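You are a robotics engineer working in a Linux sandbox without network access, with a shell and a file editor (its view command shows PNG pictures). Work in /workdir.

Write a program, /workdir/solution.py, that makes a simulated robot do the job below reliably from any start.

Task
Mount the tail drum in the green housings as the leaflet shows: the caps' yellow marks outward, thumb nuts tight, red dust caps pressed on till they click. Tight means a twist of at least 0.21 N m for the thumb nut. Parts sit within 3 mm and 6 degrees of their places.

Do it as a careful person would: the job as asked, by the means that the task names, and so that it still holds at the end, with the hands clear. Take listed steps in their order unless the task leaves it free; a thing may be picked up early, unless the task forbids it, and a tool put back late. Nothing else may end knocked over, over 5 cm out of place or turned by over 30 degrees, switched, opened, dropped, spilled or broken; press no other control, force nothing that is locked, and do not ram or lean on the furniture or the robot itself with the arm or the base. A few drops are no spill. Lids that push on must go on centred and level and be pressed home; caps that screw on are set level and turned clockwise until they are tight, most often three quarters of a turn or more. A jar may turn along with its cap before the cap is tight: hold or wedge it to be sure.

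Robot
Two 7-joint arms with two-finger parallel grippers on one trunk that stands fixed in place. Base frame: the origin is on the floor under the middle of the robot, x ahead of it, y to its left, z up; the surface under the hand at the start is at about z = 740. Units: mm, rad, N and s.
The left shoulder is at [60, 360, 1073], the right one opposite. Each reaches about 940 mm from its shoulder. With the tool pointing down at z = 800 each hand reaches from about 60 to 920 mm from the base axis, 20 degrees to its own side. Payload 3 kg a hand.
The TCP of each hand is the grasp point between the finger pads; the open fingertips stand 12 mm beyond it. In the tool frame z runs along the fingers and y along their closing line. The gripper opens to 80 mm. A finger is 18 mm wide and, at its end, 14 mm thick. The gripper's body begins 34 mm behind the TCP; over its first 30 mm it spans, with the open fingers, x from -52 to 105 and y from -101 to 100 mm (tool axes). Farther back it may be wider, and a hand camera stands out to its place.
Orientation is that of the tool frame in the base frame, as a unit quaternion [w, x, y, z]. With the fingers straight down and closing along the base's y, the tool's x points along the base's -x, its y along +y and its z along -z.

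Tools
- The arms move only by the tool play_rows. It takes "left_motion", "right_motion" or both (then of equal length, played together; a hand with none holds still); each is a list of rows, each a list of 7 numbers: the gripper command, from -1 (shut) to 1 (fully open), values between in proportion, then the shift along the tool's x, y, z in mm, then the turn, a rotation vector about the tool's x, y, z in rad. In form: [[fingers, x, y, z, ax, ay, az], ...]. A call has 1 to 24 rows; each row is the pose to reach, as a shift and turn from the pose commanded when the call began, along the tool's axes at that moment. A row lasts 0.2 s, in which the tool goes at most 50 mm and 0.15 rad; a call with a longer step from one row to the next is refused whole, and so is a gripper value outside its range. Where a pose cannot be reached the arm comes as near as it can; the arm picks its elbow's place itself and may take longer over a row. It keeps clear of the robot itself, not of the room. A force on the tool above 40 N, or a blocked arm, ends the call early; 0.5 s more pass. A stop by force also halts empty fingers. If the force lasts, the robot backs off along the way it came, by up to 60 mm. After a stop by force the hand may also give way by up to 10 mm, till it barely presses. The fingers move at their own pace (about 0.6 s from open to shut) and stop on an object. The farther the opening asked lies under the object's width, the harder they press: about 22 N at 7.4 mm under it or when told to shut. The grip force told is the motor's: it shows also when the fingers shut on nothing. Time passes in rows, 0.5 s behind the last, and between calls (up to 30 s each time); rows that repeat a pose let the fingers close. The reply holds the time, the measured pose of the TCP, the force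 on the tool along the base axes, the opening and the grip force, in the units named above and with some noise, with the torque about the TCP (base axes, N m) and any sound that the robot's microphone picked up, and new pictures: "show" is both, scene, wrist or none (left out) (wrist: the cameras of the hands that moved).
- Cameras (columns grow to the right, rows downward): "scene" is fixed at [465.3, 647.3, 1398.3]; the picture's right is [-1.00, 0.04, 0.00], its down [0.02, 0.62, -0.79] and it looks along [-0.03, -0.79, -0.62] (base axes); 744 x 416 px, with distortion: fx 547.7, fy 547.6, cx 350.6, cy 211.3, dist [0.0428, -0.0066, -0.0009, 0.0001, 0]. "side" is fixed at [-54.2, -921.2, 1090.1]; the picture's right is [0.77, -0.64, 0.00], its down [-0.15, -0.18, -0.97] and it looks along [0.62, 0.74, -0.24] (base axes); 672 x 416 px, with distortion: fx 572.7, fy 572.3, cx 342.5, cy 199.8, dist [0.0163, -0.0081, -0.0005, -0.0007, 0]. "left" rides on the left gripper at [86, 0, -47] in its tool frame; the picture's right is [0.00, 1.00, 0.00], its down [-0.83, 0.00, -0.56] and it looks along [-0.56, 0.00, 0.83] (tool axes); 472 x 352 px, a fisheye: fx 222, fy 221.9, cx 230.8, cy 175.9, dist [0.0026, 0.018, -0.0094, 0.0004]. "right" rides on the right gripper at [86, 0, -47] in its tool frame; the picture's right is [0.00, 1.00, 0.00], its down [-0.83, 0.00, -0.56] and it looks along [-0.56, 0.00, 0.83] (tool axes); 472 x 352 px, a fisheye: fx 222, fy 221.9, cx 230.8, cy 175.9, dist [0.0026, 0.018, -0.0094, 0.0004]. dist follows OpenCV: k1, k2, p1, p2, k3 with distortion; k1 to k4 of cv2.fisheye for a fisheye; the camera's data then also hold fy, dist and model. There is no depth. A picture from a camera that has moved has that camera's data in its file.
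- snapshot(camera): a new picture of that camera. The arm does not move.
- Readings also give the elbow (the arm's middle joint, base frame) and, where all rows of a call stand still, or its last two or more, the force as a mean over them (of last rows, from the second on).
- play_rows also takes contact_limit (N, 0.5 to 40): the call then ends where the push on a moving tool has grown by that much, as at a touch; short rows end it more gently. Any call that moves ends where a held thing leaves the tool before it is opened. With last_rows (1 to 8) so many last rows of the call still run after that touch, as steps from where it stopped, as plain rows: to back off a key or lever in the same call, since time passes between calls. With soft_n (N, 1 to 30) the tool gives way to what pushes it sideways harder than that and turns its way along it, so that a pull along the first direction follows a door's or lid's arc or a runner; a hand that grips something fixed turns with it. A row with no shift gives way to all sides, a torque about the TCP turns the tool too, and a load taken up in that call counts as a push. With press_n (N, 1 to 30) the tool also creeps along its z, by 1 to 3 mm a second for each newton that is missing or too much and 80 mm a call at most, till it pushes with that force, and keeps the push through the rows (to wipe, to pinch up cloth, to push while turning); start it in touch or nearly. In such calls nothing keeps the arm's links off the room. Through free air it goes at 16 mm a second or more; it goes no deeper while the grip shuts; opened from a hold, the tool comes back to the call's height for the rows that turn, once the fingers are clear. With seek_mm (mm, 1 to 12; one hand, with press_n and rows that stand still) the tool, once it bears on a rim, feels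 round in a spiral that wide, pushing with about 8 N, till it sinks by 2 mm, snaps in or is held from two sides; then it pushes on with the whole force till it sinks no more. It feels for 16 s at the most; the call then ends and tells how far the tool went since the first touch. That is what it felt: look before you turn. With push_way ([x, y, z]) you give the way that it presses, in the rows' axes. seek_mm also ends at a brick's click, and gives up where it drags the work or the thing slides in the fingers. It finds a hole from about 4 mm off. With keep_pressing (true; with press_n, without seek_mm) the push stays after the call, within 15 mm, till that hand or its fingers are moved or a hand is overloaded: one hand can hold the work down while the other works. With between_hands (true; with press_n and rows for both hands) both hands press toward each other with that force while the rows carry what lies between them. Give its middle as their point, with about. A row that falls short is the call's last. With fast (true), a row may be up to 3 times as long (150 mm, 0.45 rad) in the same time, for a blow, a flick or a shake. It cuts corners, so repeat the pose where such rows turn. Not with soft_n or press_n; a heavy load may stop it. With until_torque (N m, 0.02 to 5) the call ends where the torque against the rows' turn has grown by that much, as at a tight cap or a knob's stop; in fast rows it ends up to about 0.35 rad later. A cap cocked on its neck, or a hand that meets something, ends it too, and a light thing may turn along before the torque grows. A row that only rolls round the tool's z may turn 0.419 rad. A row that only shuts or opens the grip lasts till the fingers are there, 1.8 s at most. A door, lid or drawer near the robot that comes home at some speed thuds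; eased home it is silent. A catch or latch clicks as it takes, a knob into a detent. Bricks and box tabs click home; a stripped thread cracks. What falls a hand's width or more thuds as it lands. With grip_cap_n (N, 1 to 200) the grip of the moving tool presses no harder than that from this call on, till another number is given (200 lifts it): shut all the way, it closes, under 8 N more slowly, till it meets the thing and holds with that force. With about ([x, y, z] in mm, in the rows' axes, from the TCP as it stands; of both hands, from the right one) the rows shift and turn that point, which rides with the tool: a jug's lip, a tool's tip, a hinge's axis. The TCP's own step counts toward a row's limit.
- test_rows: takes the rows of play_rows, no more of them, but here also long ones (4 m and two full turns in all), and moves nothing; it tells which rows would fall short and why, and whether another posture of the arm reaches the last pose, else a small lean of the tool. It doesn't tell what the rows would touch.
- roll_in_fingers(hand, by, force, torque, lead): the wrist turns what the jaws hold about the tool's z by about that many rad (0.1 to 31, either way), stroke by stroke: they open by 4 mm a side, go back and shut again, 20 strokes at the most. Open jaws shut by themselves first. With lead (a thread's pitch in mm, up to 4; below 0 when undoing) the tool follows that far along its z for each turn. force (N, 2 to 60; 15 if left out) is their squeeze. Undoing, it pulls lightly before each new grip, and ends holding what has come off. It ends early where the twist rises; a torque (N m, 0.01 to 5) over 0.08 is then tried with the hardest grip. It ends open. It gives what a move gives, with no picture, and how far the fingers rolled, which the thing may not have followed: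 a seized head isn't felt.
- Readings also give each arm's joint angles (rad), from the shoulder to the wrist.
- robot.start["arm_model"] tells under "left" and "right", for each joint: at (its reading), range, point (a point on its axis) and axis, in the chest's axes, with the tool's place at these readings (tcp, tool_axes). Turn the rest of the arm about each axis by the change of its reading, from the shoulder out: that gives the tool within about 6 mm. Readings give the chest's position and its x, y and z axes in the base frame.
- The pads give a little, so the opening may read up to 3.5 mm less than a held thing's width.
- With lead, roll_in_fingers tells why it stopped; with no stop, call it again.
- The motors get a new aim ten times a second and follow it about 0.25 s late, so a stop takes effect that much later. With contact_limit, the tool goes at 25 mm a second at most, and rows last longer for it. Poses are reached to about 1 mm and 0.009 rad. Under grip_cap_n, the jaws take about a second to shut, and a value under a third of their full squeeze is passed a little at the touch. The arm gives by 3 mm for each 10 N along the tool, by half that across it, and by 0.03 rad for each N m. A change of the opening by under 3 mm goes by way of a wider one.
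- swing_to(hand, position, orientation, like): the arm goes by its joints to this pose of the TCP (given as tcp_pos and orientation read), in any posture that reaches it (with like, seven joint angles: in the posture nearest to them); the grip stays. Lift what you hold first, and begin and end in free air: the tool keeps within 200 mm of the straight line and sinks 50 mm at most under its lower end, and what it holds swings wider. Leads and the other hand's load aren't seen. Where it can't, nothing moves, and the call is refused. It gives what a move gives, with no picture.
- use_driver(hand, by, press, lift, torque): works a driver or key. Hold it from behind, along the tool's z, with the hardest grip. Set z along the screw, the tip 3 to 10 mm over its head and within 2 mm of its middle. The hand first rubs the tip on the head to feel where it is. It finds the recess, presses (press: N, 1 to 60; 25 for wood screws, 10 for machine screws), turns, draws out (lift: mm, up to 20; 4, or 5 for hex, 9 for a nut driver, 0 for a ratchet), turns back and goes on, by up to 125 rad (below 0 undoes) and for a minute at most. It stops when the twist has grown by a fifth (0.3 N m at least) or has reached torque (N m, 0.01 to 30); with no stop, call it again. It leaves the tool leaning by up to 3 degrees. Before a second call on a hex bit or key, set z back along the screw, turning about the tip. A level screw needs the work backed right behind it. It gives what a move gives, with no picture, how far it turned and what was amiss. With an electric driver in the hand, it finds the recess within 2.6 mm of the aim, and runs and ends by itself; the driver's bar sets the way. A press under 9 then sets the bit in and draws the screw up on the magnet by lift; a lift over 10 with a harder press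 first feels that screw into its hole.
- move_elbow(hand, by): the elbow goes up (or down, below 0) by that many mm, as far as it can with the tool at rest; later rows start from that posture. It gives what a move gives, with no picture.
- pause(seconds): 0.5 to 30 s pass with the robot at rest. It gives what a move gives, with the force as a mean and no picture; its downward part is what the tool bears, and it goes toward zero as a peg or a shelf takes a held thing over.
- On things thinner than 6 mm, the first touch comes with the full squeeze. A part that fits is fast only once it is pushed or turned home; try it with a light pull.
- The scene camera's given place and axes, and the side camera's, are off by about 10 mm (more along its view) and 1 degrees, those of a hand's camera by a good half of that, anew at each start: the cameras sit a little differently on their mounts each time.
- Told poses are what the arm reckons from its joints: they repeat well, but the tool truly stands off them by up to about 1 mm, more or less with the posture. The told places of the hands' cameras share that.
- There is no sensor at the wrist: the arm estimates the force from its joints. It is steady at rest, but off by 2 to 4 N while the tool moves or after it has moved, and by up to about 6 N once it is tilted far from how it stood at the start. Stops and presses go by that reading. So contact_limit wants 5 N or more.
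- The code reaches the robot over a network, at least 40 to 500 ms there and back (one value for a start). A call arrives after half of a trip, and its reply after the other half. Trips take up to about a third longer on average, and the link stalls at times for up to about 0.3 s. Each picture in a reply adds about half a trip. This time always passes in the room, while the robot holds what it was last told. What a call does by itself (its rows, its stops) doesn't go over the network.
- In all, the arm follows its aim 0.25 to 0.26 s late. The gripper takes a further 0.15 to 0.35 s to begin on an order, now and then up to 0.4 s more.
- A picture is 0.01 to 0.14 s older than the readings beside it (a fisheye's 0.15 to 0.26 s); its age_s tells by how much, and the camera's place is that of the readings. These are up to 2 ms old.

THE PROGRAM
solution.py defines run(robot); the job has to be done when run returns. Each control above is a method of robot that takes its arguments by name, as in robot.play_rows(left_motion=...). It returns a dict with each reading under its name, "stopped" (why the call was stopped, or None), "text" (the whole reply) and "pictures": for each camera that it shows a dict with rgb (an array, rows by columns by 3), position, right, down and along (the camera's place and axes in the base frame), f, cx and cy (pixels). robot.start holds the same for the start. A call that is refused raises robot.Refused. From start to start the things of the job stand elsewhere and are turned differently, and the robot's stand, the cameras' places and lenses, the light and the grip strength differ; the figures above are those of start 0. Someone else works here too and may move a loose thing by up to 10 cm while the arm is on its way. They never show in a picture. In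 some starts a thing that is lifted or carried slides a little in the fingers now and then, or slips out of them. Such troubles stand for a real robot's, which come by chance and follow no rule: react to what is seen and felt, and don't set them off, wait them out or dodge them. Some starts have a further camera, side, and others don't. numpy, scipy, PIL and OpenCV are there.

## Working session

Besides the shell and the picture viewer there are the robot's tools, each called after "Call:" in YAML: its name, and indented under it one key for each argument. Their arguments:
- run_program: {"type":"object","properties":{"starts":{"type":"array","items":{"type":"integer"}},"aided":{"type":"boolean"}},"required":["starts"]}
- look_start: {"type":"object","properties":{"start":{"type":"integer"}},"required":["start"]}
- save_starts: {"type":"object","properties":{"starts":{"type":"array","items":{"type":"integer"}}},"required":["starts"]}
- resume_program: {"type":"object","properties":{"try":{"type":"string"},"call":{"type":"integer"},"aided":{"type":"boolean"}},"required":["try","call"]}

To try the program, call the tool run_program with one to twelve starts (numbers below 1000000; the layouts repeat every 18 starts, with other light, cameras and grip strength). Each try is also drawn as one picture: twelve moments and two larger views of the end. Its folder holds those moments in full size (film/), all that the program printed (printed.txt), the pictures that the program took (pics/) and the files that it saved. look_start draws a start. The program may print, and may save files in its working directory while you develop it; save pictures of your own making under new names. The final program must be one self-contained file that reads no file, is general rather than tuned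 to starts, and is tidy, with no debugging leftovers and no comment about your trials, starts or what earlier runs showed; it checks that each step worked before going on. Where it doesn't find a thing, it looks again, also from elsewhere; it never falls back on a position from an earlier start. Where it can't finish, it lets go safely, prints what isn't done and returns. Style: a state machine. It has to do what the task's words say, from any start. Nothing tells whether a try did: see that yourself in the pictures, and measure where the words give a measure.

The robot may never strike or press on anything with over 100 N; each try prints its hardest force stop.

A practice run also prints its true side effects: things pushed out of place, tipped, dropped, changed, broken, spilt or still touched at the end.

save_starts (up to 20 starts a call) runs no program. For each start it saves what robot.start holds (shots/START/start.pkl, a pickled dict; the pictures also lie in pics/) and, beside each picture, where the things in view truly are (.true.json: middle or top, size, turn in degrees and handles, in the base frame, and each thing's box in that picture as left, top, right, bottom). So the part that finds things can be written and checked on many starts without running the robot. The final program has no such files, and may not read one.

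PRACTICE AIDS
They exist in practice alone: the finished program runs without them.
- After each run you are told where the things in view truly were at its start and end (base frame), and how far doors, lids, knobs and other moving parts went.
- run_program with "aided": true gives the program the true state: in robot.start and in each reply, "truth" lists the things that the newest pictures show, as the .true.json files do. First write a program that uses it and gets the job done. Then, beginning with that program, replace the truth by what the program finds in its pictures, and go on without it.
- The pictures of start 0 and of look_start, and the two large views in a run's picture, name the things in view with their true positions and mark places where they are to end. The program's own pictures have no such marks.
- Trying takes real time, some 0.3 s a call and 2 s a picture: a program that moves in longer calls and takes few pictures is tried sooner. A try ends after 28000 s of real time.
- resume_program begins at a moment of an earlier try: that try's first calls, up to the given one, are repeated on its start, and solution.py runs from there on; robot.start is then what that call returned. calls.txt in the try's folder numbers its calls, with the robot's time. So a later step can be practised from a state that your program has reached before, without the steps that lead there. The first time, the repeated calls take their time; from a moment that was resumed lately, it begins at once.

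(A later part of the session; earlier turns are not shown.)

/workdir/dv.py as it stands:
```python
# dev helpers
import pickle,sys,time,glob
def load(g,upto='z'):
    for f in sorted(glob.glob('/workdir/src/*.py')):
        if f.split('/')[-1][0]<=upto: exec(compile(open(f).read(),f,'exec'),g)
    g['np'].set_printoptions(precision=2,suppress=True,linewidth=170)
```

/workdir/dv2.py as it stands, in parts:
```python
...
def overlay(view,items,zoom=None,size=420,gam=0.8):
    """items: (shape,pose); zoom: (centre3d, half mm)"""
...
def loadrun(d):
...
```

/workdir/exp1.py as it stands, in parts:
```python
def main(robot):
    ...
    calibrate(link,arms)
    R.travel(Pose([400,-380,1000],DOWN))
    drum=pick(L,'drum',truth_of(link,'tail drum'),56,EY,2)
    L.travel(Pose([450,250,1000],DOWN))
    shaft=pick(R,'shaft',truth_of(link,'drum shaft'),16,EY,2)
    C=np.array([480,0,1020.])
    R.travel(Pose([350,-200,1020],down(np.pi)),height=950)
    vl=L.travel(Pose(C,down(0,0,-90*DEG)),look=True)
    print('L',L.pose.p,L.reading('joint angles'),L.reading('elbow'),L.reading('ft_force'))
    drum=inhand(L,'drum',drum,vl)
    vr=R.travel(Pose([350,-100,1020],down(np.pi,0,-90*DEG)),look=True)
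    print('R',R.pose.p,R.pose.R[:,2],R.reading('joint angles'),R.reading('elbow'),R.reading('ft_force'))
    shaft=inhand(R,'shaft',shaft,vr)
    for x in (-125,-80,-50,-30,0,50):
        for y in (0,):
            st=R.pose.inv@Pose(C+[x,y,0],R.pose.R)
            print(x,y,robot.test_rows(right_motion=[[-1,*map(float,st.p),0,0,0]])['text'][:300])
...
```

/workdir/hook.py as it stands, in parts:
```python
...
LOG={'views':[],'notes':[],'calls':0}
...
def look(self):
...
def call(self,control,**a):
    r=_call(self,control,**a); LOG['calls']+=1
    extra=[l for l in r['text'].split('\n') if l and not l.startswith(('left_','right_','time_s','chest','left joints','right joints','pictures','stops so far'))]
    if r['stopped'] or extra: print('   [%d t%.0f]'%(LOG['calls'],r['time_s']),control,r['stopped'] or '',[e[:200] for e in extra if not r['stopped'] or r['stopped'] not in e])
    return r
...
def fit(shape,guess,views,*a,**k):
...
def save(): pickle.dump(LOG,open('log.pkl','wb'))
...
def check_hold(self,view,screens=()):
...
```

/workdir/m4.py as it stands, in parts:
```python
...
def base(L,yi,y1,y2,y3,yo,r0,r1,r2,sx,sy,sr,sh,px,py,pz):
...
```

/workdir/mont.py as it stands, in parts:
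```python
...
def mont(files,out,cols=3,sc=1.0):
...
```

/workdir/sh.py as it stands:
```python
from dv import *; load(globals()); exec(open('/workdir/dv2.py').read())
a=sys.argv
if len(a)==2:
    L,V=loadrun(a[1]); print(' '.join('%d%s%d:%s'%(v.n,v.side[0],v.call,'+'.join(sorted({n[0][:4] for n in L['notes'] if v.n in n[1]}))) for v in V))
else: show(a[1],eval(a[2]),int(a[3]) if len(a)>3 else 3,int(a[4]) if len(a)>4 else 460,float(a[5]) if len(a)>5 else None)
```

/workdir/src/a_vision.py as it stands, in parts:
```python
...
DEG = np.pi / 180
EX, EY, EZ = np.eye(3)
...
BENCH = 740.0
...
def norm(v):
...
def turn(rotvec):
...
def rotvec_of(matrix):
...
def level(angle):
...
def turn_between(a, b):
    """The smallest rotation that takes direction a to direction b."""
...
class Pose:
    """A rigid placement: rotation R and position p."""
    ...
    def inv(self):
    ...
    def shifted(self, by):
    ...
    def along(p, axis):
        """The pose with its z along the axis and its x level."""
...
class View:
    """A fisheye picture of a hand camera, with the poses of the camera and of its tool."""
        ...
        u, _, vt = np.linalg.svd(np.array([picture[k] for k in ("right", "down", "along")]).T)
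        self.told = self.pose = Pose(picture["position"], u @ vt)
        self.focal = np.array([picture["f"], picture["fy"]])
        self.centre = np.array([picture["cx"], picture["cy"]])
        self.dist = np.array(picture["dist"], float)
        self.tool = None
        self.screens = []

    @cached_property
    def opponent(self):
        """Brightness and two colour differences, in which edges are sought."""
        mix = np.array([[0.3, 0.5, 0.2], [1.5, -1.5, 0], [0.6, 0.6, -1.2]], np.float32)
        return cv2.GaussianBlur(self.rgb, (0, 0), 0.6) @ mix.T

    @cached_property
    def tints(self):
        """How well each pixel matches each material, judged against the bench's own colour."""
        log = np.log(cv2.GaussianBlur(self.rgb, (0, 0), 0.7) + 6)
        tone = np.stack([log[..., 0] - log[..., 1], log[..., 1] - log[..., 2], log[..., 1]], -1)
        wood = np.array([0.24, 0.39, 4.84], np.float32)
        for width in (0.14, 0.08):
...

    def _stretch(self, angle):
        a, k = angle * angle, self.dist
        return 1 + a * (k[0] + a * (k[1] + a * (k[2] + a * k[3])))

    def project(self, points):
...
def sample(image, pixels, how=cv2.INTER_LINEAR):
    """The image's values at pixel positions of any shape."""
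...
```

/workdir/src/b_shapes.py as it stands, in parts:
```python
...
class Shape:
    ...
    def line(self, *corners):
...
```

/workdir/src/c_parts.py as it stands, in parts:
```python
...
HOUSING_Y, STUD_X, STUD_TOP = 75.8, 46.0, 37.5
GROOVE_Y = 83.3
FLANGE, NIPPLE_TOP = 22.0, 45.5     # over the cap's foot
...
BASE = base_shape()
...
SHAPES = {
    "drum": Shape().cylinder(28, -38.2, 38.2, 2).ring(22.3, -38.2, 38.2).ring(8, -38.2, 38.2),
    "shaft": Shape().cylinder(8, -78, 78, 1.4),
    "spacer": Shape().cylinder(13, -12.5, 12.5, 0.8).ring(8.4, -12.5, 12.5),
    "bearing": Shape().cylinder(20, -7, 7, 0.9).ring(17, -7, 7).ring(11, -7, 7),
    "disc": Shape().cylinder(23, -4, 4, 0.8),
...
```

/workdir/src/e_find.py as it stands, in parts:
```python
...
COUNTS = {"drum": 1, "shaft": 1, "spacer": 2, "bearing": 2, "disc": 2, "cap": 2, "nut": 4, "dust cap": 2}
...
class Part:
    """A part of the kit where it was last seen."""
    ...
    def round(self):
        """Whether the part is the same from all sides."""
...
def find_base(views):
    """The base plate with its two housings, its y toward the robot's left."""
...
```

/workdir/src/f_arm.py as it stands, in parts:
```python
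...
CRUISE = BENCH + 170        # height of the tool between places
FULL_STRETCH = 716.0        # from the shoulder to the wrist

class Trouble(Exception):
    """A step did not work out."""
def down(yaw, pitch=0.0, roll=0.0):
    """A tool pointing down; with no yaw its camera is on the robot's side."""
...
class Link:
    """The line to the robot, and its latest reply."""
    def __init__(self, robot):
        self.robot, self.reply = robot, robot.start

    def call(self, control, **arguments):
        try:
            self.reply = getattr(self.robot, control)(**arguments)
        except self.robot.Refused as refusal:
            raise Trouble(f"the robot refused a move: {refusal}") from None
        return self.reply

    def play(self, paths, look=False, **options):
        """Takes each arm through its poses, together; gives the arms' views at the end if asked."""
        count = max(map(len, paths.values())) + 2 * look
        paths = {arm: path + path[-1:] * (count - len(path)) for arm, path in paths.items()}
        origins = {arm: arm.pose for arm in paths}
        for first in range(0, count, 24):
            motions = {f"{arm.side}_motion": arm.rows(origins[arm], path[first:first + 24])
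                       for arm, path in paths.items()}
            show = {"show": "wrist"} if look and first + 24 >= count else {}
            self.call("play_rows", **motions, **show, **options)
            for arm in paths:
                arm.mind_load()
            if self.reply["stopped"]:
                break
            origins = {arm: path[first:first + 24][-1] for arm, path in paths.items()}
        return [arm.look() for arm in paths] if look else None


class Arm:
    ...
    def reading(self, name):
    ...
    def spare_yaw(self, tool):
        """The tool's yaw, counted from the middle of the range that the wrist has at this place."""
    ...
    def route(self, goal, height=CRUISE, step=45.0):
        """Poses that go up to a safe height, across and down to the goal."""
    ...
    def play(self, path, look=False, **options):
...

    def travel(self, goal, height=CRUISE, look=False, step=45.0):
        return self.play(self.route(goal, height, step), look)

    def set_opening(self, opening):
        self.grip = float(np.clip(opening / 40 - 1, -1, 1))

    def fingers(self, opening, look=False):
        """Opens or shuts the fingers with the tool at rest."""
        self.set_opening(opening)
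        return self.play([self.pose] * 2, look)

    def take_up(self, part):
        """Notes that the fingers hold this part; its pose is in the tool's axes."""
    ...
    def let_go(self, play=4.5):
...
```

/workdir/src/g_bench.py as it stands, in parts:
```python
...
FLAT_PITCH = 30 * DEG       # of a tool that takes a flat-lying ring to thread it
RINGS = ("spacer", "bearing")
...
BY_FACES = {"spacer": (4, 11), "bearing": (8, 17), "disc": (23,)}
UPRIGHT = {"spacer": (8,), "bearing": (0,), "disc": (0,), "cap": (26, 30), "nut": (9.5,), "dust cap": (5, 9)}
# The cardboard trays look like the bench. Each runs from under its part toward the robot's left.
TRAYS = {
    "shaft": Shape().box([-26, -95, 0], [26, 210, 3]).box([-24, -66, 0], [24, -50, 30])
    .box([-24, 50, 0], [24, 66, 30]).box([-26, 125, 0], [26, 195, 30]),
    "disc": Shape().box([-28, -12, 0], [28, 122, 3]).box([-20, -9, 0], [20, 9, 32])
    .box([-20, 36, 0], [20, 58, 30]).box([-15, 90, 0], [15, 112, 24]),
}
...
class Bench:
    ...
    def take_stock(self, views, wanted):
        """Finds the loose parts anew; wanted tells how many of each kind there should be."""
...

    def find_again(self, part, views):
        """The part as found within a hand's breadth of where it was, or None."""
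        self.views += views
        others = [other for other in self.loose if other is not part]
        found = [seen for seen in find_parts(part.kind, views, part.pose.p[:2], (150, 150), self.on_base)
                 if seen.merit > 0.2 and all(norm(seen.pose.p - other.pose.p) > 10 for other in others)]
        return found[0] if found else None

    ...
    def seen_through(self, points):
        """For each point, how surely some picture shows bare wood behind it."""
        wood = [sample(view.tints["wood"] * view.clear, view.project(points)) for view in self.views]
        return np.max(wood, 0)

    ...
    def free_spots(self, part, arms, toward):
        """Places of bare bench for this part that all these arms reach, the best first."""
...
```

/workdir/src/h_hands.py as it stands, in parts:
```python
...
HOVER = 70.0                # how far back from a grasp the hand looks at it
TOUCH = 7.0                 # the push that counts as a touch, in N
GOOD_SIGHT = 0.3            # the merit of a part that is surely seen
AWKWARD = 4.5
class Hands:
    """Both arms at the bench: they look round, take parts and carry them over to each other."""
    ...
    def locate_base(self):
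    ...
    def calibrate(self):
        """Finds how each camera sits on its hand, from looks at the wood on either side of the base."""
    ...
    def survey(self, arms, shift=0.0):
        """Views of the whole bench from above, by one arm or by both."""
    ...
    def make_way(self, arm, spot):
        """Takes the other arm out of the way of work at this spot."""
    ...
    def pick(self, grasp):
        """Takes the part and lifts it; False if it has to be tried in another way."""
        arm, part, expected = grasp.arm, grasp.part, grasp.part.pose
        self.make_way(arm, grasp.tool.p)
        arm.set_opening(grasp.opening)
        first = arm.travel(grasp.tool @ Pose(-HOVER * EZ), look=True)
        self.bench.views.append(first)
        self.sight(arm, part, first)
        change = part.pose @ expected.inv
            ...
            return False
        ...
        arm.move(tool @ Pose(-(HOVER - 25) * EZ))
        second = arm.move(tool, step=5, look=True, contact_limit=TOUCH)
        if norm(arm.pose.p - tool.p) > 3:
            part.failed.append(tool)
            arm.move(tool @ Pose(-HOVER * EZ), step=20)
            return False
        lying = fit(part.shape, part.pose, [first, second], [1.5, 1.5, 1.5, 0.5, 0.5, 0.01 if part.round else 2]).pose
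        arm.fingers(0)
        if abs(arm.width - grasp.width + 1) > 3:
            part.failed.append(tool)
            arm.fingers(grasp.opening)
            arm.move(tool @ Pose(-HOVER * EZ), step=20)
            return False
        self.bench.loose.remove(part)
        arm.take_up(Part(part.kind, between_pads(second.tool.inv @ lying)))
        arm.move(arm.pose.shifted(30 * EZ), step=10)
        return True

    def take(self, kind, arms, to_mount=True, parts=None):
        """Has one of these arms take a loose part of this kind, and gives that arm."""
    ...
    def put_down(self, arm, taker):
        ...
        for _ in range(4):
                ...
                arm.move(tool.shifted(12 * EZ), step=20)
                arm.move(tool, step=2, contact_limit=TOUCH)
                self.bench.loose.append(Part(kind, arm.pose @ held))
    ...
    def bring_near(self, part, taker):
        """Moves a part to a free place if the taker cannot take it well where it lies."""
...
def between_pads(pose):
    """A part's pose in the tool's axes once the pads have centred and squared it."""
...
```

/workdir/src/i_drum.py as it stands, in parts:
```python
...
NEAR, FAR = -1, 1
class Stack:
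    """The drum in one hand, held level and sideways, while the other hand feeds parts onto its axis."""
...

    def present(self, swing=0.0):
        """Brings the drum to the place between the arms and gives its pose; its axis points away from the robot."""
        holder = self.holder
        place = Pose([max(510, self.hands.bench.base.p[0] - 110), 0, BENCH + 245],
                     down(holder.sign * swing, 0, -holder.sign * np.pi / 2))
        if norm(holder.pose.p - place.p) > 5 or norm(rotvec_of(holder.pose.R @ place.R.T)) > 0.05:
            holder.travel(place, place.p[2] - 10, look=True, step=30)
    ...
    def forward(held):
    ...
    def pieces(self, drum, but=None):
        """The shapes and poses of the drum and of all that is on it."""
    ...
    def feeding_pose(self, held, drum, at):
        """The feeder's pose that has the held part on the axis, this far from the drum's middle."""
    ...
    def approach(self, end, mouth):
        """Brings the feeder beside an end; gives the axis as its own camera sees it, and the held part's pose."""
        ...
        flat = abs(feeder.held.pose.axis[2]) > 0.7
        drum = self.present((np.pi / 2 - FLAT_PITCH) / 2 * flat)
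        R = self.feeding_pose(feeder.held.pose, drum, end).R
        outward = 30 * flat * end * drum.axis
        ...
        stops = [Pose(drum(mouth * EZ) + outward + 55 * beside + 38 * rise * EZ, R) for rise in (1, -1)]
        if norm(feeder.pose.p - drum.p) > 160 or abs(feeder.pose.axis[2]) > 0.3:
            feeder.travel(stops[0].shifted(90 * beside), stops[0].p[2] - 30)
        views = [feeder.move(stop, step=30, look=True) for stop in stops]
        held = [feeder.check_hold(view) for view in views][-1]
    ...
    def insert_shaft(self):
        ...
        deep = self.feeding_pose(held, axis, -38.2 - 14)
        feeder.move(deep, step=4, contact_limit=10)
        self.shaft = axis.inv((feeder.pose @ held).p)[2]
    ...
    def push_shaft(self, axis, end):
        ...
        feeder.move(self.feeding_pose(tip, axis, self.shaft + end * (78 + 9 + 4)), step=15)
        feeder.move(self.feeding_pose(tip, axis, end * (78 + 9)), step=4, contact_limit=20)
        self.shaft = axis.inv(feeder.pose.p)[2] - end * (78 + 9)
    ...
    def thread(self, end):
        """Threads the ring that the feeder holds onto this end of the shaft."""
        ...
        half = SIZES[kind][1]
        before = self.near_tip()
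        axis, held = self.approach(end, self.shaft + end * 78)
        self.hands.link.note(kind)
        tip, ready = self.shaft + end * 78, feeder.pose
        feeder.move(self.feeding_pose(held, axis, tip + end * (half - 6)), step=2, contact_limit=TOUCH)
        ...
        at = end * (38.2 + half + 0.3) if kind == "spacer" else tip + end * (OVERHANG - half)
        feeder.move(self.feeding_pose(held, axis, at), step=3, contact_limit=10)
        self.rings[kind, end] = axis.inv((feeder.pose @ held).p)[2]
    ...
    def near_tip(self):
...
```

View /workdir/v/a.png

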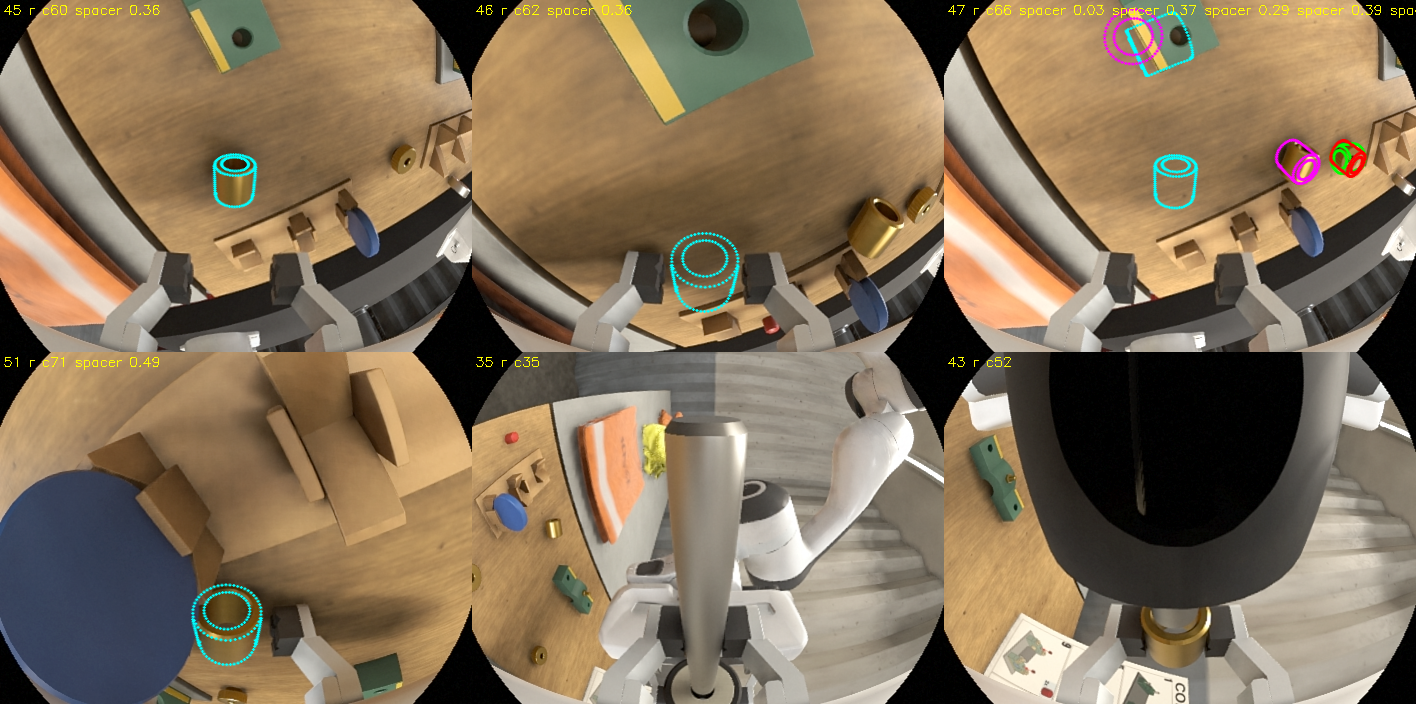

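```bash
cd /workdir; cat > q.py <<'E'
from dv import *; load(globals()); exec(open('dv2.py').read())
L,V=loadrun('009_start0')
for a,b in ((45,46),(50,51),(37,38),(59,60),(29,30)):
    n=[n for n in L['notes'] if n[1]==[a]][0]; P=Pose(*n[3])
    for k in (a,b): print(k,V[k].tool.p,'z',V[k].tool.axis,'part in tool',V[k].tool.inv(P.p),V[k].width)
E
python q.py; sed -n 66,73p runs/009_start0/calls.txt; ls runs/009_start0/film | head -20
```

```text
45 [482.21 207.71 827.4 ] z [-0.06 -0.16 -0.98] part in tool [-1.45  2.4  76.04] 34.9
46 [477.09 195.31 759.11] z [-0.06 -0.16 -0.98] part in tool [-0.65  1.15  6.46] 34.9
50 [455.9  112.94 826.42] z [-0.08 -0.16 -0.98] part in tool [-1.73  0.18 74.52] 34.9
51 [452.6  102.62 759.47] z [-0.07 -0.16 -0.98] part in tool [ 0.31 -1.15  6.73] 34.9
37 [ 601.67 -476.24  827.07] z [-0.  0. -1.] part in tool [-3.54  1.75 74.12] 34.9
38 [ 604.62 -477.08  758.14] z [-0.  0. -1.] part in tool [-0.98 -0.31  5.2 ] 34.9
59 [ 322.16 -119.85  832.25] z [-0.   -0.01 -1.  ] part in tool [-2.16 -1.11 72.1 ] 49.3
60 [ 321.16 -117.18  761.  ] z [-0.  0. -1.] part in tool [0.4  1.15 0.86] 49.3
29 [ 395.45 -217.05  838.69] z [ 0.18 -0.01 -0.98] part in tool [-0.24 -0.64 72.  ] 24.5
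30 [ 408.56 -217.31  769.49] z [ 0.17 -0.   -0.99] part in tool [0.29 0.03 1.57] 24.5
66 175.9 s play_rows
67 179.0 s play_rows
68 180.2 s play_rows
69 183.3 s play_rows
70 185.1 s play_rows
71 186.7 s play_rows
72 188.4 s play_rows
73 190.7 s play_rows
00_0s.png
01_18s.png
02_36s.png
03_61s.png
04_81s.png
05_103s.png
06_119s.png
07_140s.png
08_166s.png
09_198s.png
10_220s.png
11_257s.png
```

```bash
cd /workdir; python - <<'E'
def sub(f,a,b,n=1):
    s=open(f).read(); assert a in s,(f,a); open(f,'w').write(s.replace(a,b,n))
f='/workdir/src/f_arm.py'
sub(f,'''        self.robot, self.reply = robot, robot.start
''','''        self.robot, self.reply, self.sounds = robot, robot.start, ""
''')
sub(f,'''            raise Trouble(f"the robot refused a move: {refusal}") from None
''','''            raise Trouble(f"the robot refused a move: {refusal}") from None
        self.sounds += " ".join(line for line in self.reply["text"].splitlines() if line.startswith("heard"))
''')
sub(f,'''            if self.reply["stopped"]:
                break
''','''            if self.reply["stopped"] and not options:
                raise Trouble(f"a move was {self.reply['stopped']}")
            if self.reply["stopped"]:
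                break
''')
sub(f,'''    def travel(self, goal, height=CRUISE, look=False, step=45.0):
        return self.play(self.route(goal, height, step), look)
''','''    def travel(self, goal, height=CRUISE, look=False, step=45.0):
        view = self.play(self.route(goal, height, step), look)
        if norm(self.pose.p - goal.p) > 10 or norm(rotvec_of(self.pose.R @ goal.R.T)) > 0.1:
            raise Trouble(f"the {self.side} hand did not get to where it was sent")
        return view

    def feel(self, goal, force=TOUCH, look=False):
        """Moves slowly to the goal, but no farther than to a push of this force."""
        return self.move(goal, 5, look, contact_limit=force)
''')
sub(f,'FULL_STRETCH =','TOUCH = 7.0                 # the push that counts as a touch, in N\nFULL_STRETCH =')
f='/workdir/src/h_hands.py'
sub(f,'TOUCH = 7.0                 # the push that counts as a touch, in N\n','')
sub(f,'''        second = arm.move(tool, step=5, look=True, contact_limit=TOUCH)
        if norm(arm.pose.p - tool.p) > 3:
            part.failed.append(tool)
            arm.move(tool @ Pose(-HOVER * EZ), step=20)
            return False
        lying = fit(part.shape, part.pose, [first, second], [1.5, 1.5, 1.5, 0.5, 0.5, 0.01 if part.round else 2]).pose
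        arm.fingers(0)
        if abs(arm.width - grasp.width + 1) > 3:
            part.failed.append(tool)
            arm.fingers(grasp.opening)
            arm.move(tool @ Pose(-HOVER * EZ), step=20)
            return False
        self.bench.loose.remove(part)
        arm.take_up(Part(part.kind, between_pads(second.tool.inv @ lying)))
        arm.move(arm.pose.shifted(30 * EZ), step=10)
        return True
''','''        second = arm.feel(tool, look=True)
        spread = [1.5, 1.5, 1.5, 0.5, 0.5, 0.01 if part.round else 2]
        lying = fit(part.shape, part.pose, [first, second], spread).pose
        if fit(part.shape, lying, [second], spread, reaches=(2, 1.5)).support > 0.25:
            if norm(arm.pose.p - tool.p) < 3.5:
                arm.fingers(0)
                if abs(arm.width - grasp.width + 1) < 3:
                    self.bench.loose.remove(part)
                    arm.take_up(Part(part.kind, between_pads(second.tool.inv @ lying)))
                    arm.move(arm.pose.shifted(30 * EZ), step=10)
                    return True
                arm.fingers(grasp.opening)
            part.failed.append(tool)
        arm.move(tool @ Pose(-HOVER * EZ), step=20)
        return False
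''')
sub(f,"        self.bench.views.append(first)\n","        self.bench.remember([first])\n")
sub(f,"arm.move(tool, step=2, contact_limit=TOUCH)","arm.feel(tool)")
f='/workdir/src/g_bench.py'
sub(f,"        self.views += views\n","        self.remember(views)\n")
sub(f,'''    def find_again(''','''    def remember(self, views):
        """Keeps the latest close views beside those of the survey."""
        self.views = self.views[:8] + (self.views[8:] + views)[-6:]

    def find_again(''')
sub(f,'''        wood = [sample(view.tints["wood"] * view.clear, view.project(points)) for view in self.views]
        return np.max(wood, 0)''','''        return np.max([sample(view.bare_wood, view.project(points)) for view in self.views], 0)''')
sub('/workdir/src/a_vision.py','''    def _stretch(''','''    @cached_property
    def bare_wood(self):
        return self.tints["wood"] * self.clear

    def _stretch(''')
f='/workdir/src/i_drum.py'
sub(f,'''        drum = self.present((np.pi / 2 - FLAT_PITCH) / 2 * flat)
''','''        swing = (np.pi / 2 - FLAT_PITCH) / 2 * flat
        gate = self.station(swing).shifted(feeder.sign * 170 * EY)
        if norm(feeder.pose.p - gate.p) > 150 or abs(feeder.pose.axis[2]) > 0.3:
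            drum = Pose.along(gate.p, level(self.holder.sign * swing))
            feeder.travel(self.feeding_pose(feeder.held.pose, drum, 60 * end), gate.p[2] - 10)
        drum = self.present(swing)
''')
sub(f,'''        if norm(feeder.pose.p - drum.p) > 160 or abs(feeder.pose.axis[2]) > 0.3:
            feeder.travel(stops[0].shifted(90 * beside), stops[0].p[2] - 30)
''','')
sub(f,'''    def present(self, swing=0.0):
        """Brings the drum to the place between the arms and gives its pose; its axis points away from the robot."""
        holder = self.holder
        place = Pose([max(510, self.hands.bench.base.p[0] - 110), 0, BENCH + 245],
                     down(holder.sign * swing, 0, -holder.sign * np.pi / 2))
''','''    def station(self, swing=0.0):
        """The holder's pose between the arms."""
        sign = self.holder.sign
        return Pose([max(510, self.hands.bench.base.p[0] - 110), 0, BENCH + 245], down(sign * swing, 0, -sign * np.pi / 2))

    def present(self, swing=0.0):
        """Brings the drum to the station and gives its pose; its axis points away from the robot."""
        holder, place = self.holder, self.station(swing)
''')
sub(f,"feeder.move(deep, step=4, contact_limit=10)","feeder.feel(deep, 10)")
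sub(f,"feeder.move(self.feeding_pose(tip, axis, end * (78 + 9)), step=4, contact_limit=20)","feeder.feel(self.feeding_pose(tip, axis, end * (78 + 9)), 20)")
sub(f,"feeder.move(self.feeding_pose(held, axis, at), step=3, contact_limit=10)","feeder.feel(self.feeding_pose(held, axis, at), 10)")
sub(f,"        before = self.near_tip()\n        axis, held = self.approach(end, self.shaft + end * 78)\n","        axis, held = self.approach(end, self.shaft + end * 78)\n        before = self.near_tip()\n")
E
cat > src/j_mount.py <<'E'


# ---------------------------------------------------------------- work on the base

ALONG_AXIS = Pose.along((0, 0, 0), EY).R
NUT_PITCH, NUT_TORQUE = 1.25, 0.25


def seat_of(kind, side, stud=0):
    """A part's place in the base's axes; side is 1 for the left housing, stud is 1 for the far stud."""
    if kind == "cap":
        return Pose([0, side * HOUSING_Y, 0], turn((side < 0) * np.pi * EZ))
    if kind == "nut":
        return Pose([stud * STUD_X, side * HOUSING_Y, FLANGE + 7.5])
    if kind == "dust cap":
        return Pose([0, side * HOUSING_Y, NIPPLE_TOP - 3])
    return Pose([0, side * {"drum": 0, "shaft": 0, "spacer": 51, "bearing": 71, "disc": GROOVE_Y}[kind], 0], ALONG_AXIS)


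class Site:
    """One arm's work at one seat on the base, guided by the base as that arm's camera sees it."""

    def __init__(self, hands, arm, seat, yaws):
        self.hands, self.bench, self.arm, self.seat = hands, hands.bench, arm, seat
        self.base, self.views, self.held = hands.bench.base, [], arm.held and arm.held.pose
        tools = [Pose(self.target.p, self.base.R @ down(yaw)) for yaw in yaws]
        self.R = min(tools, key=lambda tool: abs(arm.spare_yaw(tool))).R
        hands.make_way(arm, self.target.p)

    @property
    def target(self):
        return self.base @ self.seat

    def screens(self, but=None):
        """The mounted parts, placed on the base as it is seen here."""
        move = self.base @ self.bench.base.inv
        return [(part.shape, move @ part.pose) for part in self.bench.mounted if part is not but]

    def tool(self, height):
        """The tool's pose that has the held part, or else the TCP, this far over the seat."""
        target = self.target.shifted(height * EZ)
        if not self.arm.held:
            return Pose(target.p, self.R)
        if self.arm.held.kind == "cap":
            return target @ self.held.inv
        axis = self.R @ self.held.axis
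        R = turn_between(axis * np.sign(axis @ target.axis), target.axis) @ self.R
        return Pose(target.p - R @ self.held.p, R)

    def look_at(self, height, carried=lambda view: []):
        """Goes to this height over the seat, and renews the base's pose and the held part's."""
        arm, goal = self.arm, self.tool(height)
        near = norm((arm.pose.p - goal.p)[:2]) < 20 and norm(rotvec_of(arm.pose.R @ goal.R.T)) < 0.2
        view = arm.move(goal, step=20, look=True) if near else arm.travel(goal, look=True, step=35)
        if arm.held:
            self.held = arm.check_hold(view, carried(view))
        view.screens += carried(view)
        self.views = self.views[-1:] + [view]
        seen = fit(BASE, self.base, self.views, [2.5, 2.5, 1.5, 0.3, 0.3, 0.6], screens=self.screens())
        self.hands.link.seen(self, seen)
        if seen.support < 0.25:
            raise Trouble("the base is not seen where it was")
        self.base = seen.pose
        return view

    def line_up(self, height):
        """Settles exactly over the seat at this height."""
        for _ in range(3):
            goal = self.tool(height)
            if norm((self.arm.pose.p - goal.p)[:2]) < 0.3:
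                break
            self.arm.move(goal, step=10)

    def height(self):
        """How far the held part is over its seat."""
        return ((self.arm.pose @ self.held).p - self.target.p)[2]

    def find(self, kind, seat, spread):
        """Fits a part near a seat in the latest view; gives its pose in the base's axes and the support."""
        others = [(shape, pose) for shape, pose in self.screens() if norm(pose.p - (self.base @ seat).p) > 1 or shape is not SHAPES[kind]]
        seen = fit(SHAPES[kind], self.base @ seat, self.views[-1:], spread, self.base.R, others + [(BASE, self.base)])
        return self.base.inv @ seen.pose, seen.support

    def leave(self):
        self.arm.move(self.arm.pose.shifted(60 * EZ), step=15)

    def done(self, kind, seat=None):
        self.bench.mounted.append(Part(kind, self.bench.base @ (seat or self.seat)))


def seat_drum(hands, stack):
    """Lowers the drum with its bearings into the housings."""
    arm = stack.holder
    stack.feeder.travel(stack.feeder.home, arm.pose.p[2] - 10)
    between_lips = (stack.rings["bearing", NEAR] + stack.rings["bearing", FAR]) / 2
    site = Site(hands, arm, seat_of("drum", 0).shifted(arm.sign * between_lips * EY), [-arm.sign * np.pi / 2])
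    arm.travel(site.tool(150), arm.pose.p[2], step=30)
    for height in (80, 28):
        site.look_at(height, lambda view: stack.pieces(view.tool @ stack.forward(arm.held.pose), "drum"))
    site.line_up(25)
    arm.feel(site.tool(-3), 10)
    print("   seat height", site.height())
    if site.height() > 2.5:
        site.leave()
        raise Trouble("the bearings did not go into the housings")
    arm.let_go()
    site.leave()
    for kind, side in (("drum", 0), ("shaft", 0), *itertools.product(RINGS, (-1, 1))):
        site.done(kind, seat_of(kind, side))


def push_bearing(hands, arm, side):
    """Pushes a bearing, and the shaft's end with it, in against the housing's lip."""
    seat = seat_of("bearing", side)
    site = Site(hands, arm, Pose([0, side * (78 + 9), 7.5]), [-side * np.pi / 2, side * np.pi / 2][:1 + (arm.sign != side)])
    arm.set_opening(0)
    site.look_at(55)
    out = side * site.find("bearing", seat.shifted(side * 2.5 * EY), [0.3, 3, 0.3, 0.3, 0.3, 0.3])[0].p[1] - 71
    outward = side * site.base.R[:, 1]
    arm.move(site.tool(30).shifted((out + 5) * outward), step=15)
    arm.feel(site.tool(0).shifted((out + 5) * outward))
    arm.feel(site.tool(0).shifted(-2 * outward), 12)
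    print("   out", out, "pushed to", site.base.inv(arm.pose.p))
    arm.move(arm.pose.shifted(5 * outward))
    site.look_at(55)
    print("   bearing", site.find("bearing", seat, [0.3, 3, 0.3, 0.3, 0.3, 0.3]))


def mount_disc(hands, arm, side):
    site = Site(hands, arm, seat_of("disc", side), [0, np.pi])
    for height in (85, 48):
        site.look_at(height)
    site.line_up(46)
    arm.feel(site.tool(2))
    print("   disc height", site.height())
    arm.let_go(2.5)
    site.leave()
    site.look_at(70)
    pose, support = site.find("disc", site.seat, [1, 1, 3, 2, 0.01, 2])
    print("   disc", pose.p, pose.axis, support)
    site.done("disc")


def mount_cap(hands, arm, side):
    site = Site(hands, arm, seat_of("cap", side), [0, np.pi])
    for height in (85, STUD_TOP + 7):
        site.look_at(height)
    site.line_up(STUD_TOP + 4)
    arm.feel(site.tool(-3), 10)
    print("   cap height", site.height(), arm.reading("ft_force"))
    arm.let_go(3)
    site.leave()
    site.look_at(90)
    pose, support = site.find("cap", site.seat, [1, 1, 2, 2, 2, 2])
    print("   cap", pose.p, pose.axis, support)
    site.done("cap")


def mount_nut(hands, arm, side, stud):
    site = Site(hands, arm, seat_of("nut", side, stud), np.arange(4) * np.pi / 2)
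    for height in (65, 23):
        site.look_at(height)
    site.line_up(19)
    arm.feel(site.tool(-2))
    print("   nut height", site.height(), arm.reading("ft_force"))
    return site
E
cat > exp3.py <<'E'
def note(self,what): pass
Link.note=note
def seen(self,site,f): print('   base v%d'%site.views[-1].n,f.pose.p-site.bench.base.p,rotvec_of(f.pose.R@site.bench.base.R.T)/DEG,'%.2f'%f.support,f.count)
Link.seen=seen
def main(robot):
    H=Hands(robot); t=time.time()
    H.locate_base(); print('base',H.bench.base.p)
    H.calibrate(); print([a.camera_error.p for a in H.arms],time.time()-t)
    views=H.survey(H.arms); LOG['on']=False
    H.bench.base=find_base(views).pose; H.bench.take_stock(views,COUNTS); LOG['on']=True
    print('base',H.bench.base.p,time.time()-t); print(' '.join('%s(%d,%d) %.2f'%(p.kind,*p.pose.p[:2],p.merit) for p in H.bench.loose))
    L,R=H.arms
    s=H.bench.free_spots(H.bench.loose[4],[L,R],-EY)[0]; H.make_way(R,s)
    for w,roll,pitch in ((0,0,0),(35,0,0),(35,10,0),(35,0,30)):
        R.set_opening(w); T=Pose(s,down(0,pitch*DEG,roll*DEG)); R.travel(T.shifted(30*EZ),BENCH+70 if w else CRUISE); R.move(T.shifted(5*EZ),step=1,contact_limit=5); print('touch',w,roll,pitch,R.pose.p,R.reading('ft_force'))
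    R.move(R.pose.shifted(40*EZ))
    for p in list(H.bench.loose):
        if p.kind in RINGS+('shaft',): H.bring_near(p,R)
    S=Stack(H,L)
    H.take('drum',[L]); S.present()
    H.take('shaft',[R]); S.insert_shaft(); print('shaft',S.shaft)
    for kind in RINGS:
        for end in (FAR,NEAR):
            H.take(kind,[R]); S.thread(end); print(S.shaft,S.rings,L.reading('ft_force'),time.time()-t)
    checkpoint('stack',(H,S))
    seat_drum(H,S); checkpoint('seated',H)
    for a in H.arms: push_bearing(H,a,a.sign)
    checkpoint('pushed',H)
    for a in H.arms: H.take('disc',[a]); mount_disc(H,a,a.sign)
    checkpoint('discs',H)
    for a in H.arms: H.take('cap',[a]); mount_cap(H,a,a.sign)
    checkpoint('caps',H)
    H.take('nut',[R]); site=mount_nut(H,R,-1,-1)
    checkpoint('nut',(H,site))
    R.look()
E
cat >> hook.py <<'E'
import io,os
class Counting:
    def __init__(s,r): s.r=r; s.n=0
    def __getattr__(s,k):
        v=getattr(s.r,k)
        if k in('start','Refused'): return v
        def f(**a):
            s.n+=1; LOG['calls']=s.n; return v(**a)
        return f
def named():
    d={('g',k):v for k,v in globals().items() if isinstance(v,(type,Shape)) and getattr(v,'__module__','')==Pose.__module__}
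    d.update({('s',k):v for k,v in SHAPES.items()}); d.update({('t',k):v for k,v in TRAYS.items()}); d['robot',]=LOG['robot']; return d
View.__getstate__=lambda s:{k:(v.astype(np.uint8) if k=='rgb' else v) for k,v in s.__dict__.items() if k not in('opponent','tints','clear','bare_wood')}
def _ss(s,d): s.__dict__.update(d); s.rgb=s.rgb.astype(np.float32)
View.__setstate__=_ss
def checkpoint(name,obj):
    ids={id(v):k for k,v in named().items()}
    class P(pickle.Pickler):
        def persistent_id(s,o): return ids.get(id(o)) or (('reply',) if isinstance(o,dict) and 'time_s' in o else None)
    P(open('ck_%d.pkl'%LOG['robot'].n,'wb')).dump(obj); print('CHECKPOINT',name,LOG['robot'].n)
def restore(path):
    d=named(); d['reply',]=LOG['robot'].start
    class U(pickle.Unpickler):
        def persistent_load(s,k): return d[k]
    LOG['robot'].n=int(path.split('_')[-1][:-4])
    return U(open(path,'rb')).load()
_run=globals().get('run')
def run(robot):
    LOG['robot']=Counting(robot)
    try: globals().get('main',_run)(LOG['robot'])
    except Exception: traceback.print_exc(file=__import__('sys').stdout)
    LOG.pop('robot'); save(); print('.'*1500)
E
sed -i "s/r=_call(self,control,\*\*a); LOG\['calls'\]+=1/r=_call(self,control,**a)/" hook.py; python build.py hook.py exp3.py
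```

```text
1695 lines
```

Call:
run_program:
  starts: [0]
  aided: true

```text
start 0: the program ran to its end; ended at 337 s after 131 calls; force stops 0; side effects: tail drum is still touched; ball bearing is still touched; picture: runs/010_start0/film.png
truly, at the start (base frame, mm): tail drum middle [415.0, -58.0, 786.0], turned -93.0 degrees; drum shaft middle [408.0, -218.0, 768.0], turned -93.0 degrees; brass spacer middle [476.0, 193.0, 753.0], turned -19.0 degrees; ball bearing middle [320.0, -119.0, 760.0], turned 147.0 degrees; end disc middle [396.0, 107.0, 780.0], turned -85.0 degrees; housing cap middle [602.0, 172.0, 763.0], turned 97.0 degrees; brass spacer middle [603.0, -478.0, 753.0], turned 124.0 degrees; ball bearing middle [497.0, -475.0, 760.0], turned -78.0 degrees; end disc middle [383.0, -445.0, 780.0], turned -77.0 degrees; housing cap middle [700.0, -442.0, 763.0], turned 166.0 degrees; dust cap middle [326.0, 173.0, 748.0], turned 107.0 degrees; thumb nut middle [426.0, 36.0, 747.0], turned -176.0 degrees; thumb nut middle [588.0, 34.0, 747.0], turned -27.0 degrees; dust cap middle [669.0, -208.0, 748.0], turned -77.0 degrees; thumb nut middle [556.0, -302.0, 747.0], turned -168.0 degrees; thumb nut middle [490.0, -380.0, 747.0], turned 74.0 degrees
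truly, at the end (base frame, mm): tail drum middle [510.0, -1.0, 985.0], turned 0.0 degrees; drum shaft middle [510.0, -1.0, 985.0], turned 180.0 degrees; brass spacer middle [459.0, -1.0, 984.0], turned 180.0 degrees; ball bearing middle [584.0, -1.0, 984.0], turned 0.0 degrees; end disc middle [396.0, 107.0, 780.0], turned -85.0 degrees; housing cap middle [602.0, 172.0, 763.0], turned 97.0 degrees; brass spacer middle [561.0, -1.0, 984.0], turned 180.0 degrees; ball bearing middle [410.0, -80.0, 985.0], turned -179.0 degrees; end disc middle [383.0, -445.0, 780.0], turned -77.0 degrees; housing cap middle [700.0, -442.0, 763.0], turned 166.0 degrees; dust cap middle [326.0, 173.0, 748.0], turned 107.0 degrees; thumb nut middle [426.0, 36.0, 747.0], turned -176.0 degrees; thumb nut middle [588.0, 34.0, 747.0], turned -27.0 degrees; dust cap middle [669.0, -208.0, 748.0], turned -77.0 degrees; thumb nut middle [556.0, -302.0, 747.0], turned -168.0 degrees; thumb nut middle [490.0, -380.0, 747.0], turned 74.0 degrees
.28 -0.05] ax [-0.   -0.05  0.11] 0.71
   hold v59 bearing  [1.08 0.   0.51] firm [-0.25  0.46 -0.4 ] free [-0.35  0.51 -0.44] ax [-0.   -0.1   0.29] 0.61
   hold v60 bearing  [1.08 0.   0.51] firm [-0.22  0.49 -0.32] free [-0.37  0.53 -0.33] ax [-0.   -0.2   0.21] 0.57
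   hold v61 drum  [0.02 0.   0.76] firm [-0.19  0.28 -0.06] free [-0.21  0.28 -0.06] ax [-0.   -0.02  0.1 ] 0.72
   hold v62 drum  [0.02 0.   0.76] firm [-0.19  0.28 -0.05] free [-0.21  0.29 -0.05] ax [-0.   -0.03  0.1 ] 0.72
Traceback (most recent call last):
  File "solution.py", line 1656, in run
    try: globals().get('main',_run)(LOG['robot'])
         ~~~~~~~~~~~~~~~~~~~~~~~~~~^^^^^^^^^^^^^^
  File "solution.py", line 1684, in main
    H.take(kind,[R]); S.thread(end); print(S.shaft,S.rings,L.reading('ft_force'),time.time()-t)
                      ~~~~~~~~^^^^^
  File "solution.py", line 1407, in thread
    raise Trouble(f"the {kind} pushed the shaft along")
<run_path>.Trouble: the bearing pushed the shaft along
............................................................................................................................................................................................................................................................................................................................................................................................................................................................................................................................................................................................................................................................................................................................................................................................................................................................................................................................................................................................................................................................................................................................................................................................................................................................................................................................................................................................................................................................................................................................................................
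```

```bash
cd /workdir; sed -i "s/'.'\*1500/'.'*3000/" hook.py; grep -v "hold v.* drum" runs/010_start0/printed.txt | cut -c1-200 | head -48; python sh.py 010_start0
```

```text
base [ 558.61 -129.84  784.08]
[array([ 2.43, -1.  ,  8.78]), array([-0.08, -0.57,  6.98])] 26.807021379470825
base [ 560.19 -129.66  784.06] 48.473841428756714
drum(414,-57) 0.68 shaft(407,-217) 0.63 spacer(475,193) 0.56 spacer(603,-477) 0.56 bearing(499,-475) 0.53 bearing(319,-119) 0.48 disc(394,107) 0.68 disc(385,-444) 0.61 cap(601,171) 0.62 cap(702,-442) 
   [17 t66] play_rows stopped in row 22 (right hand): the force on the tool changed by as much as was asked; the commanded pose now lies on the row's line, as far along as the tool got []
touch 0 0 0 [ 324.3 -277.3  752.3] [0.3, 1.2, 1.5]
   [19 t73] play_rows stopped in row 20 (right hand): the force on the tool changed by as much as was asked; the commanded pose now lies on the row's line, as far along as the tool got []
touch 35 0 0 [ 323.6 -277.6  752.2] [1.8, 1.4, 0.1]
   [21 t79] play_rows stopped in row 15 (right hand): the force on the tool changed by as much as was asked; the commanded pose now lies on the row's line, as far along as the tool got []
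touch 35 10 0 [ 324.4 -277.8  757.9] [1.2, 1.2, 0.1]
   [23 t86] play_rows stopped in row 18 (right hand): the force on the tool changed by as much as was asked; the commanded pose now lies on the row's line, as far along as the tool got []
touch 35 0 30 [ 324.6 -278.   755.2] [0.9, 0.4, 0.4]
pick left drum cost 0.3 True [415.56 -58.18 786.43] moved [ 0.78 -0.21 -0.01] merit 0.61 w 55.4 [0.02 0.   0.76] t104
pick right shaft cost 0.4 True [ 408.01 -217.52  767.44] moved [ 0.56  0.29 -0.38] merit 0.65 w 15.5 [0.23 0.   1.83] t126
   hold v32 shaft  [0.23 0.   1.83] firm [0.03 0.59 0.23] free [0.03 0.59 0.29] ax [ 0.    0.08 -0.01] 0.69
   hold v33 shaft  [0.23 0.   1.83] firm [-0.06  0.66  0.16] free [-0.08  0.69  0.22] ax [0.   0.1  0.01] 0.73
shaft -0.7935838610199539
pick right spacer cost 1.3 True [ 603.69 -477.63  752.77] moved [ 0.38 -0.48 -0.2 ] merit 0.62 w 24.8 [-0.96 -0.    5.99] t173
   hold v38 spacer  [-0.96 -0.    5.99] firm [ 0.32  0.42 -0.01] free [ 0.85  0.54 -0.29] ax [-0.01 -0.24 -0.58] 0.67
   hold v39 spacer  [-0.96 -0.    5.99] firm [0.16 0.48 0.07] free [ 0.35  0.52 -0.02] ax [-0.01 -0.22 -0.69] 0.71
-0.07661509355682483 {('spacer', 1): np.float64(50.65246365143162)} [-1.4, 4.1, -5.5] 162.056711435318
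pick right spacer cost 2.2 True [476.29 192.77 752.83] moved [ 0.46 -0.36 -0.24] merit 0.54 w 25.2 [-0.33  0.    5.11] t219
   hold v45 spacer  [-0.33  0.    5.11] firm [0.   0.45 0.08] free [0.   0.48 0.08] ax [0.   0.35 0.74] 0.67
   hold v46 spacer  [-0.33  0.    5.11] firm [-0.17  0.38  0.09] free [-0.31  0.43  0.19] ax [0.01 0.22 0.9 ] 0.67
1.9684093737174635 {('spacer', 1): np.float64(50.65246365143162), ('spacer', -1): np.float64(-51.41780293153454)} [-2.7, 4.0, -6.8] 217.26800513267517
pick right bearing cost 0.3 True [ 320.73 -118.8   759.79] moved [ 1.3  0.5 -0.2] merit 0.45 w 39.6 [0.18 0.   0.49] t270
   hold v52 bearing  [0.18 0.   0.49] firm [0.08 0.57 0.1 ] free [0.02 0.6  0.12] ax [0.   0.07 0.27] 0.57
   hold v53 bearing  [0.18 0.   0.49] firm [0.03 0.53 0.16] free [-0.07  0.58  0.18] ax [0.   0.07 0.22] 0.54
-0.22620591544489344 {('spacer', 1): np.float64(50.65246365143162), ('spacer', -1): np.float64(-51.41780293153454), ('bearing', 1): np.float64(72.99032089966727)} [-2.2, 3.3, -8.4] 270.83208560943604
pick right bearing cost 0.4 True [ 497.6  -474.5   759.77] moved [-1.47  0.83 -0.07] merit 0.58 w 39.2 [1.08 0.   0.51] t314
   hold v59 bearing  [1.08 0.   0.51] firm [-0.25  0.46 -0.4 ] free [-0.35  0.51 -0.44] ax [-0.   -0.1   0.29] 0.61
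   hold v60 bearing  [1.08 0.   0.51] firm [-0.22  0.49 -0.32] free [-0.37  0.53 -0.33] ax [-0.   -0.2   0.21] 0.57
Traceback (most recent call last):
  File "solution.py", line 1656, in run
    try: globals().get('main',_run)(LOG['robot'])
         ~~~~~~~~~~~~~~~~~~~~~~~~~~^^^^^^^^^^^^^^
  File "solution.py", line 1684, in main
    H.take(kind,[R]); S.thread(end); print(S.shaft,S.rings,L.reading('ft_force'),time.time()-t)
                      ~~~~~~~~^^^^^
  File "solution.py", line 1407, in thread
    raise Trouble(f"the {kind} pushed the shaft along")
<run_path>.Trouble: the bearing pushed the shaft along
........................................................................................................................................................................................................
0l1:base 1r1:base 2l2: 3r2: 4l3: 5r3: 6l4: 7r4: 8l5: 9r5: 10l6: 11r6: 12l7: 13r7: 14l8: 15r8: 16l9: 17r9: 18l11: 19r11: 20l12: 21r12: 22l13: 23r13: 24l14: 25r14: 26l26:drum 27l28:drum 28l32:drum 29r34:shaf 30r36:shaf 31l41:drum 32r42:drum+shaf 33r43:drum+shaf 34l53:drum+shaf 35r54:spac 36r56:spac 37l60:drum 38r61:drum+shaf+spac 39r62:drum+shaf+spac 40l65:drum+shaf 41l68:drum+shaf 42r74:spac 43r76:spac 44l81:drum 45r82:drum+shaf+spac 46r83:drum+shaf+spac 47l86:drum+shaf 48l89:drum+shaf 49r95:bear 50r97:bear 51l102:drum 52r103:bear+drum+shaf 53r104:bear+drum+shaf 54l107:drum+shaf 55l110:drum+shaf 56r115:bear 57r117:bear 58l122:drum 59r123:bear+drum+shaf 60r124:bear+drum+shaf 61l127:drum+shaf 62l130:drum+shaf
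```

```bash
cd /workdir; cat > q.py <<'E'
from dv import *; load(globals()); exec(open('dv2.py').read())
L,V=loadrun('010_start0'); ims=[]
for k in (34,47,61,62,45,46,52,59):
    N=[n for n in L['notes'] if k in n[1] and n[0]=='shaft']; D=[n for n in L['notes'] if k in n[1] and n[0]=='drum'][-1]
    D=Pose(*D[3]); print(k,[(D.inv(n[3][0]).round(1).tolist(),round(n[4],2),n[5]) for n in N[:5]])
    n=max(N,key=lambda n:n[4]); ims.append(overlay(V[k],[(SHAPES['shaft'],Pose(*n[3])),(SHAPES['drum'],D)],None,300))
mont(ims,'v/a.png',4)
E
python q.py
```

```text
34 [([-0.5, 0.3, 0.8], 0.59, 89), ([-0.5, 0.3, 4.4], 0.46, 93), ([-0.5, 0.3, -3.7], 0.4, 83), ([-0.5, 0.3, 8.5], 0.42, 83), ([-0.5, 0.3, -7.0], 0.35, 79)]
47 [([-0.5, 0.3, -1.2], 0.56, 87), ([-0.5, 0.3, 1.9], 0.52, 91), ([-0.5, 0.3, -6.1], 0.38, 81), ([-0.5, 0.3, 6.1], 0.38, 88), ([-0.5, 0.4, -10.1], 0.36, 75)]
61 [([-0.6, 0.6, 0.7], 0.52, 55), ([-0.8, 0.4, 5.0], 0.64, 61), ([0.1, 0.0, -4.0], 0.2, 49), ([-0.7, 0.5, 8.0], 0.32, 47), ([0.1, 0.1, -8.2], 0.1, 43)]
62 [([-0.6, 0.3, 0.1], 0.27, 53), ([-0.6, 0.4, 3.6], 0.25, 59), ([-0.4, 1.8, -3.6], 0.28, 49), ([-0.6, 0.4, 8.6], 0.39, 49), ([0.1, 0.0, -8.2], 0.09, 43)]
45 [([-0.1, -0.6, -0.4], 0.53, 178), ([-0.1, -0.6, -2.0], 0.51, 182), ([-0.0, -0.6, 2.0], 0.53, 170), ([-0.1, -0.6, -10.6], 0.42, 206), ([-0.1, -0.6, 9.7], 0.4, 150)]
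46 [([-0.1, -0.6, -0.4], 0.53, 178), ([-0.1, -0.6, -2.0], 0.51, 182), ([-0.0, -0.6, 2.0], 0.53, 170), ([-0.1, -0.6, -10.6], 0.42, 206), ([-0.1, -0.6, 9.7], 0.4, 150)]
52 [([-0.2, -0.5, -0.2], 0.65, 57), ([-0.2, -0.5, -0.2], 0.65, 57), ([-0.2, -0.5, 5.8], 0.24, 73), ([-0.2, -0.5, -0.3], 0.65, 57), ([-0.2, -0.5, 10.0], 0.21, 84)]
59 [([-0.0, -0.5, -0.1], 0.51, 106), ([-0.0, -0.5, -1.8], 0.47, 110), ([-0.0, -0.5, 1.7], 0.51, 102), ([0.0, -0.5, -10.7], 0.32, 134), ([-0.3, -0.4, 9.7], 0.31, 82)]
```

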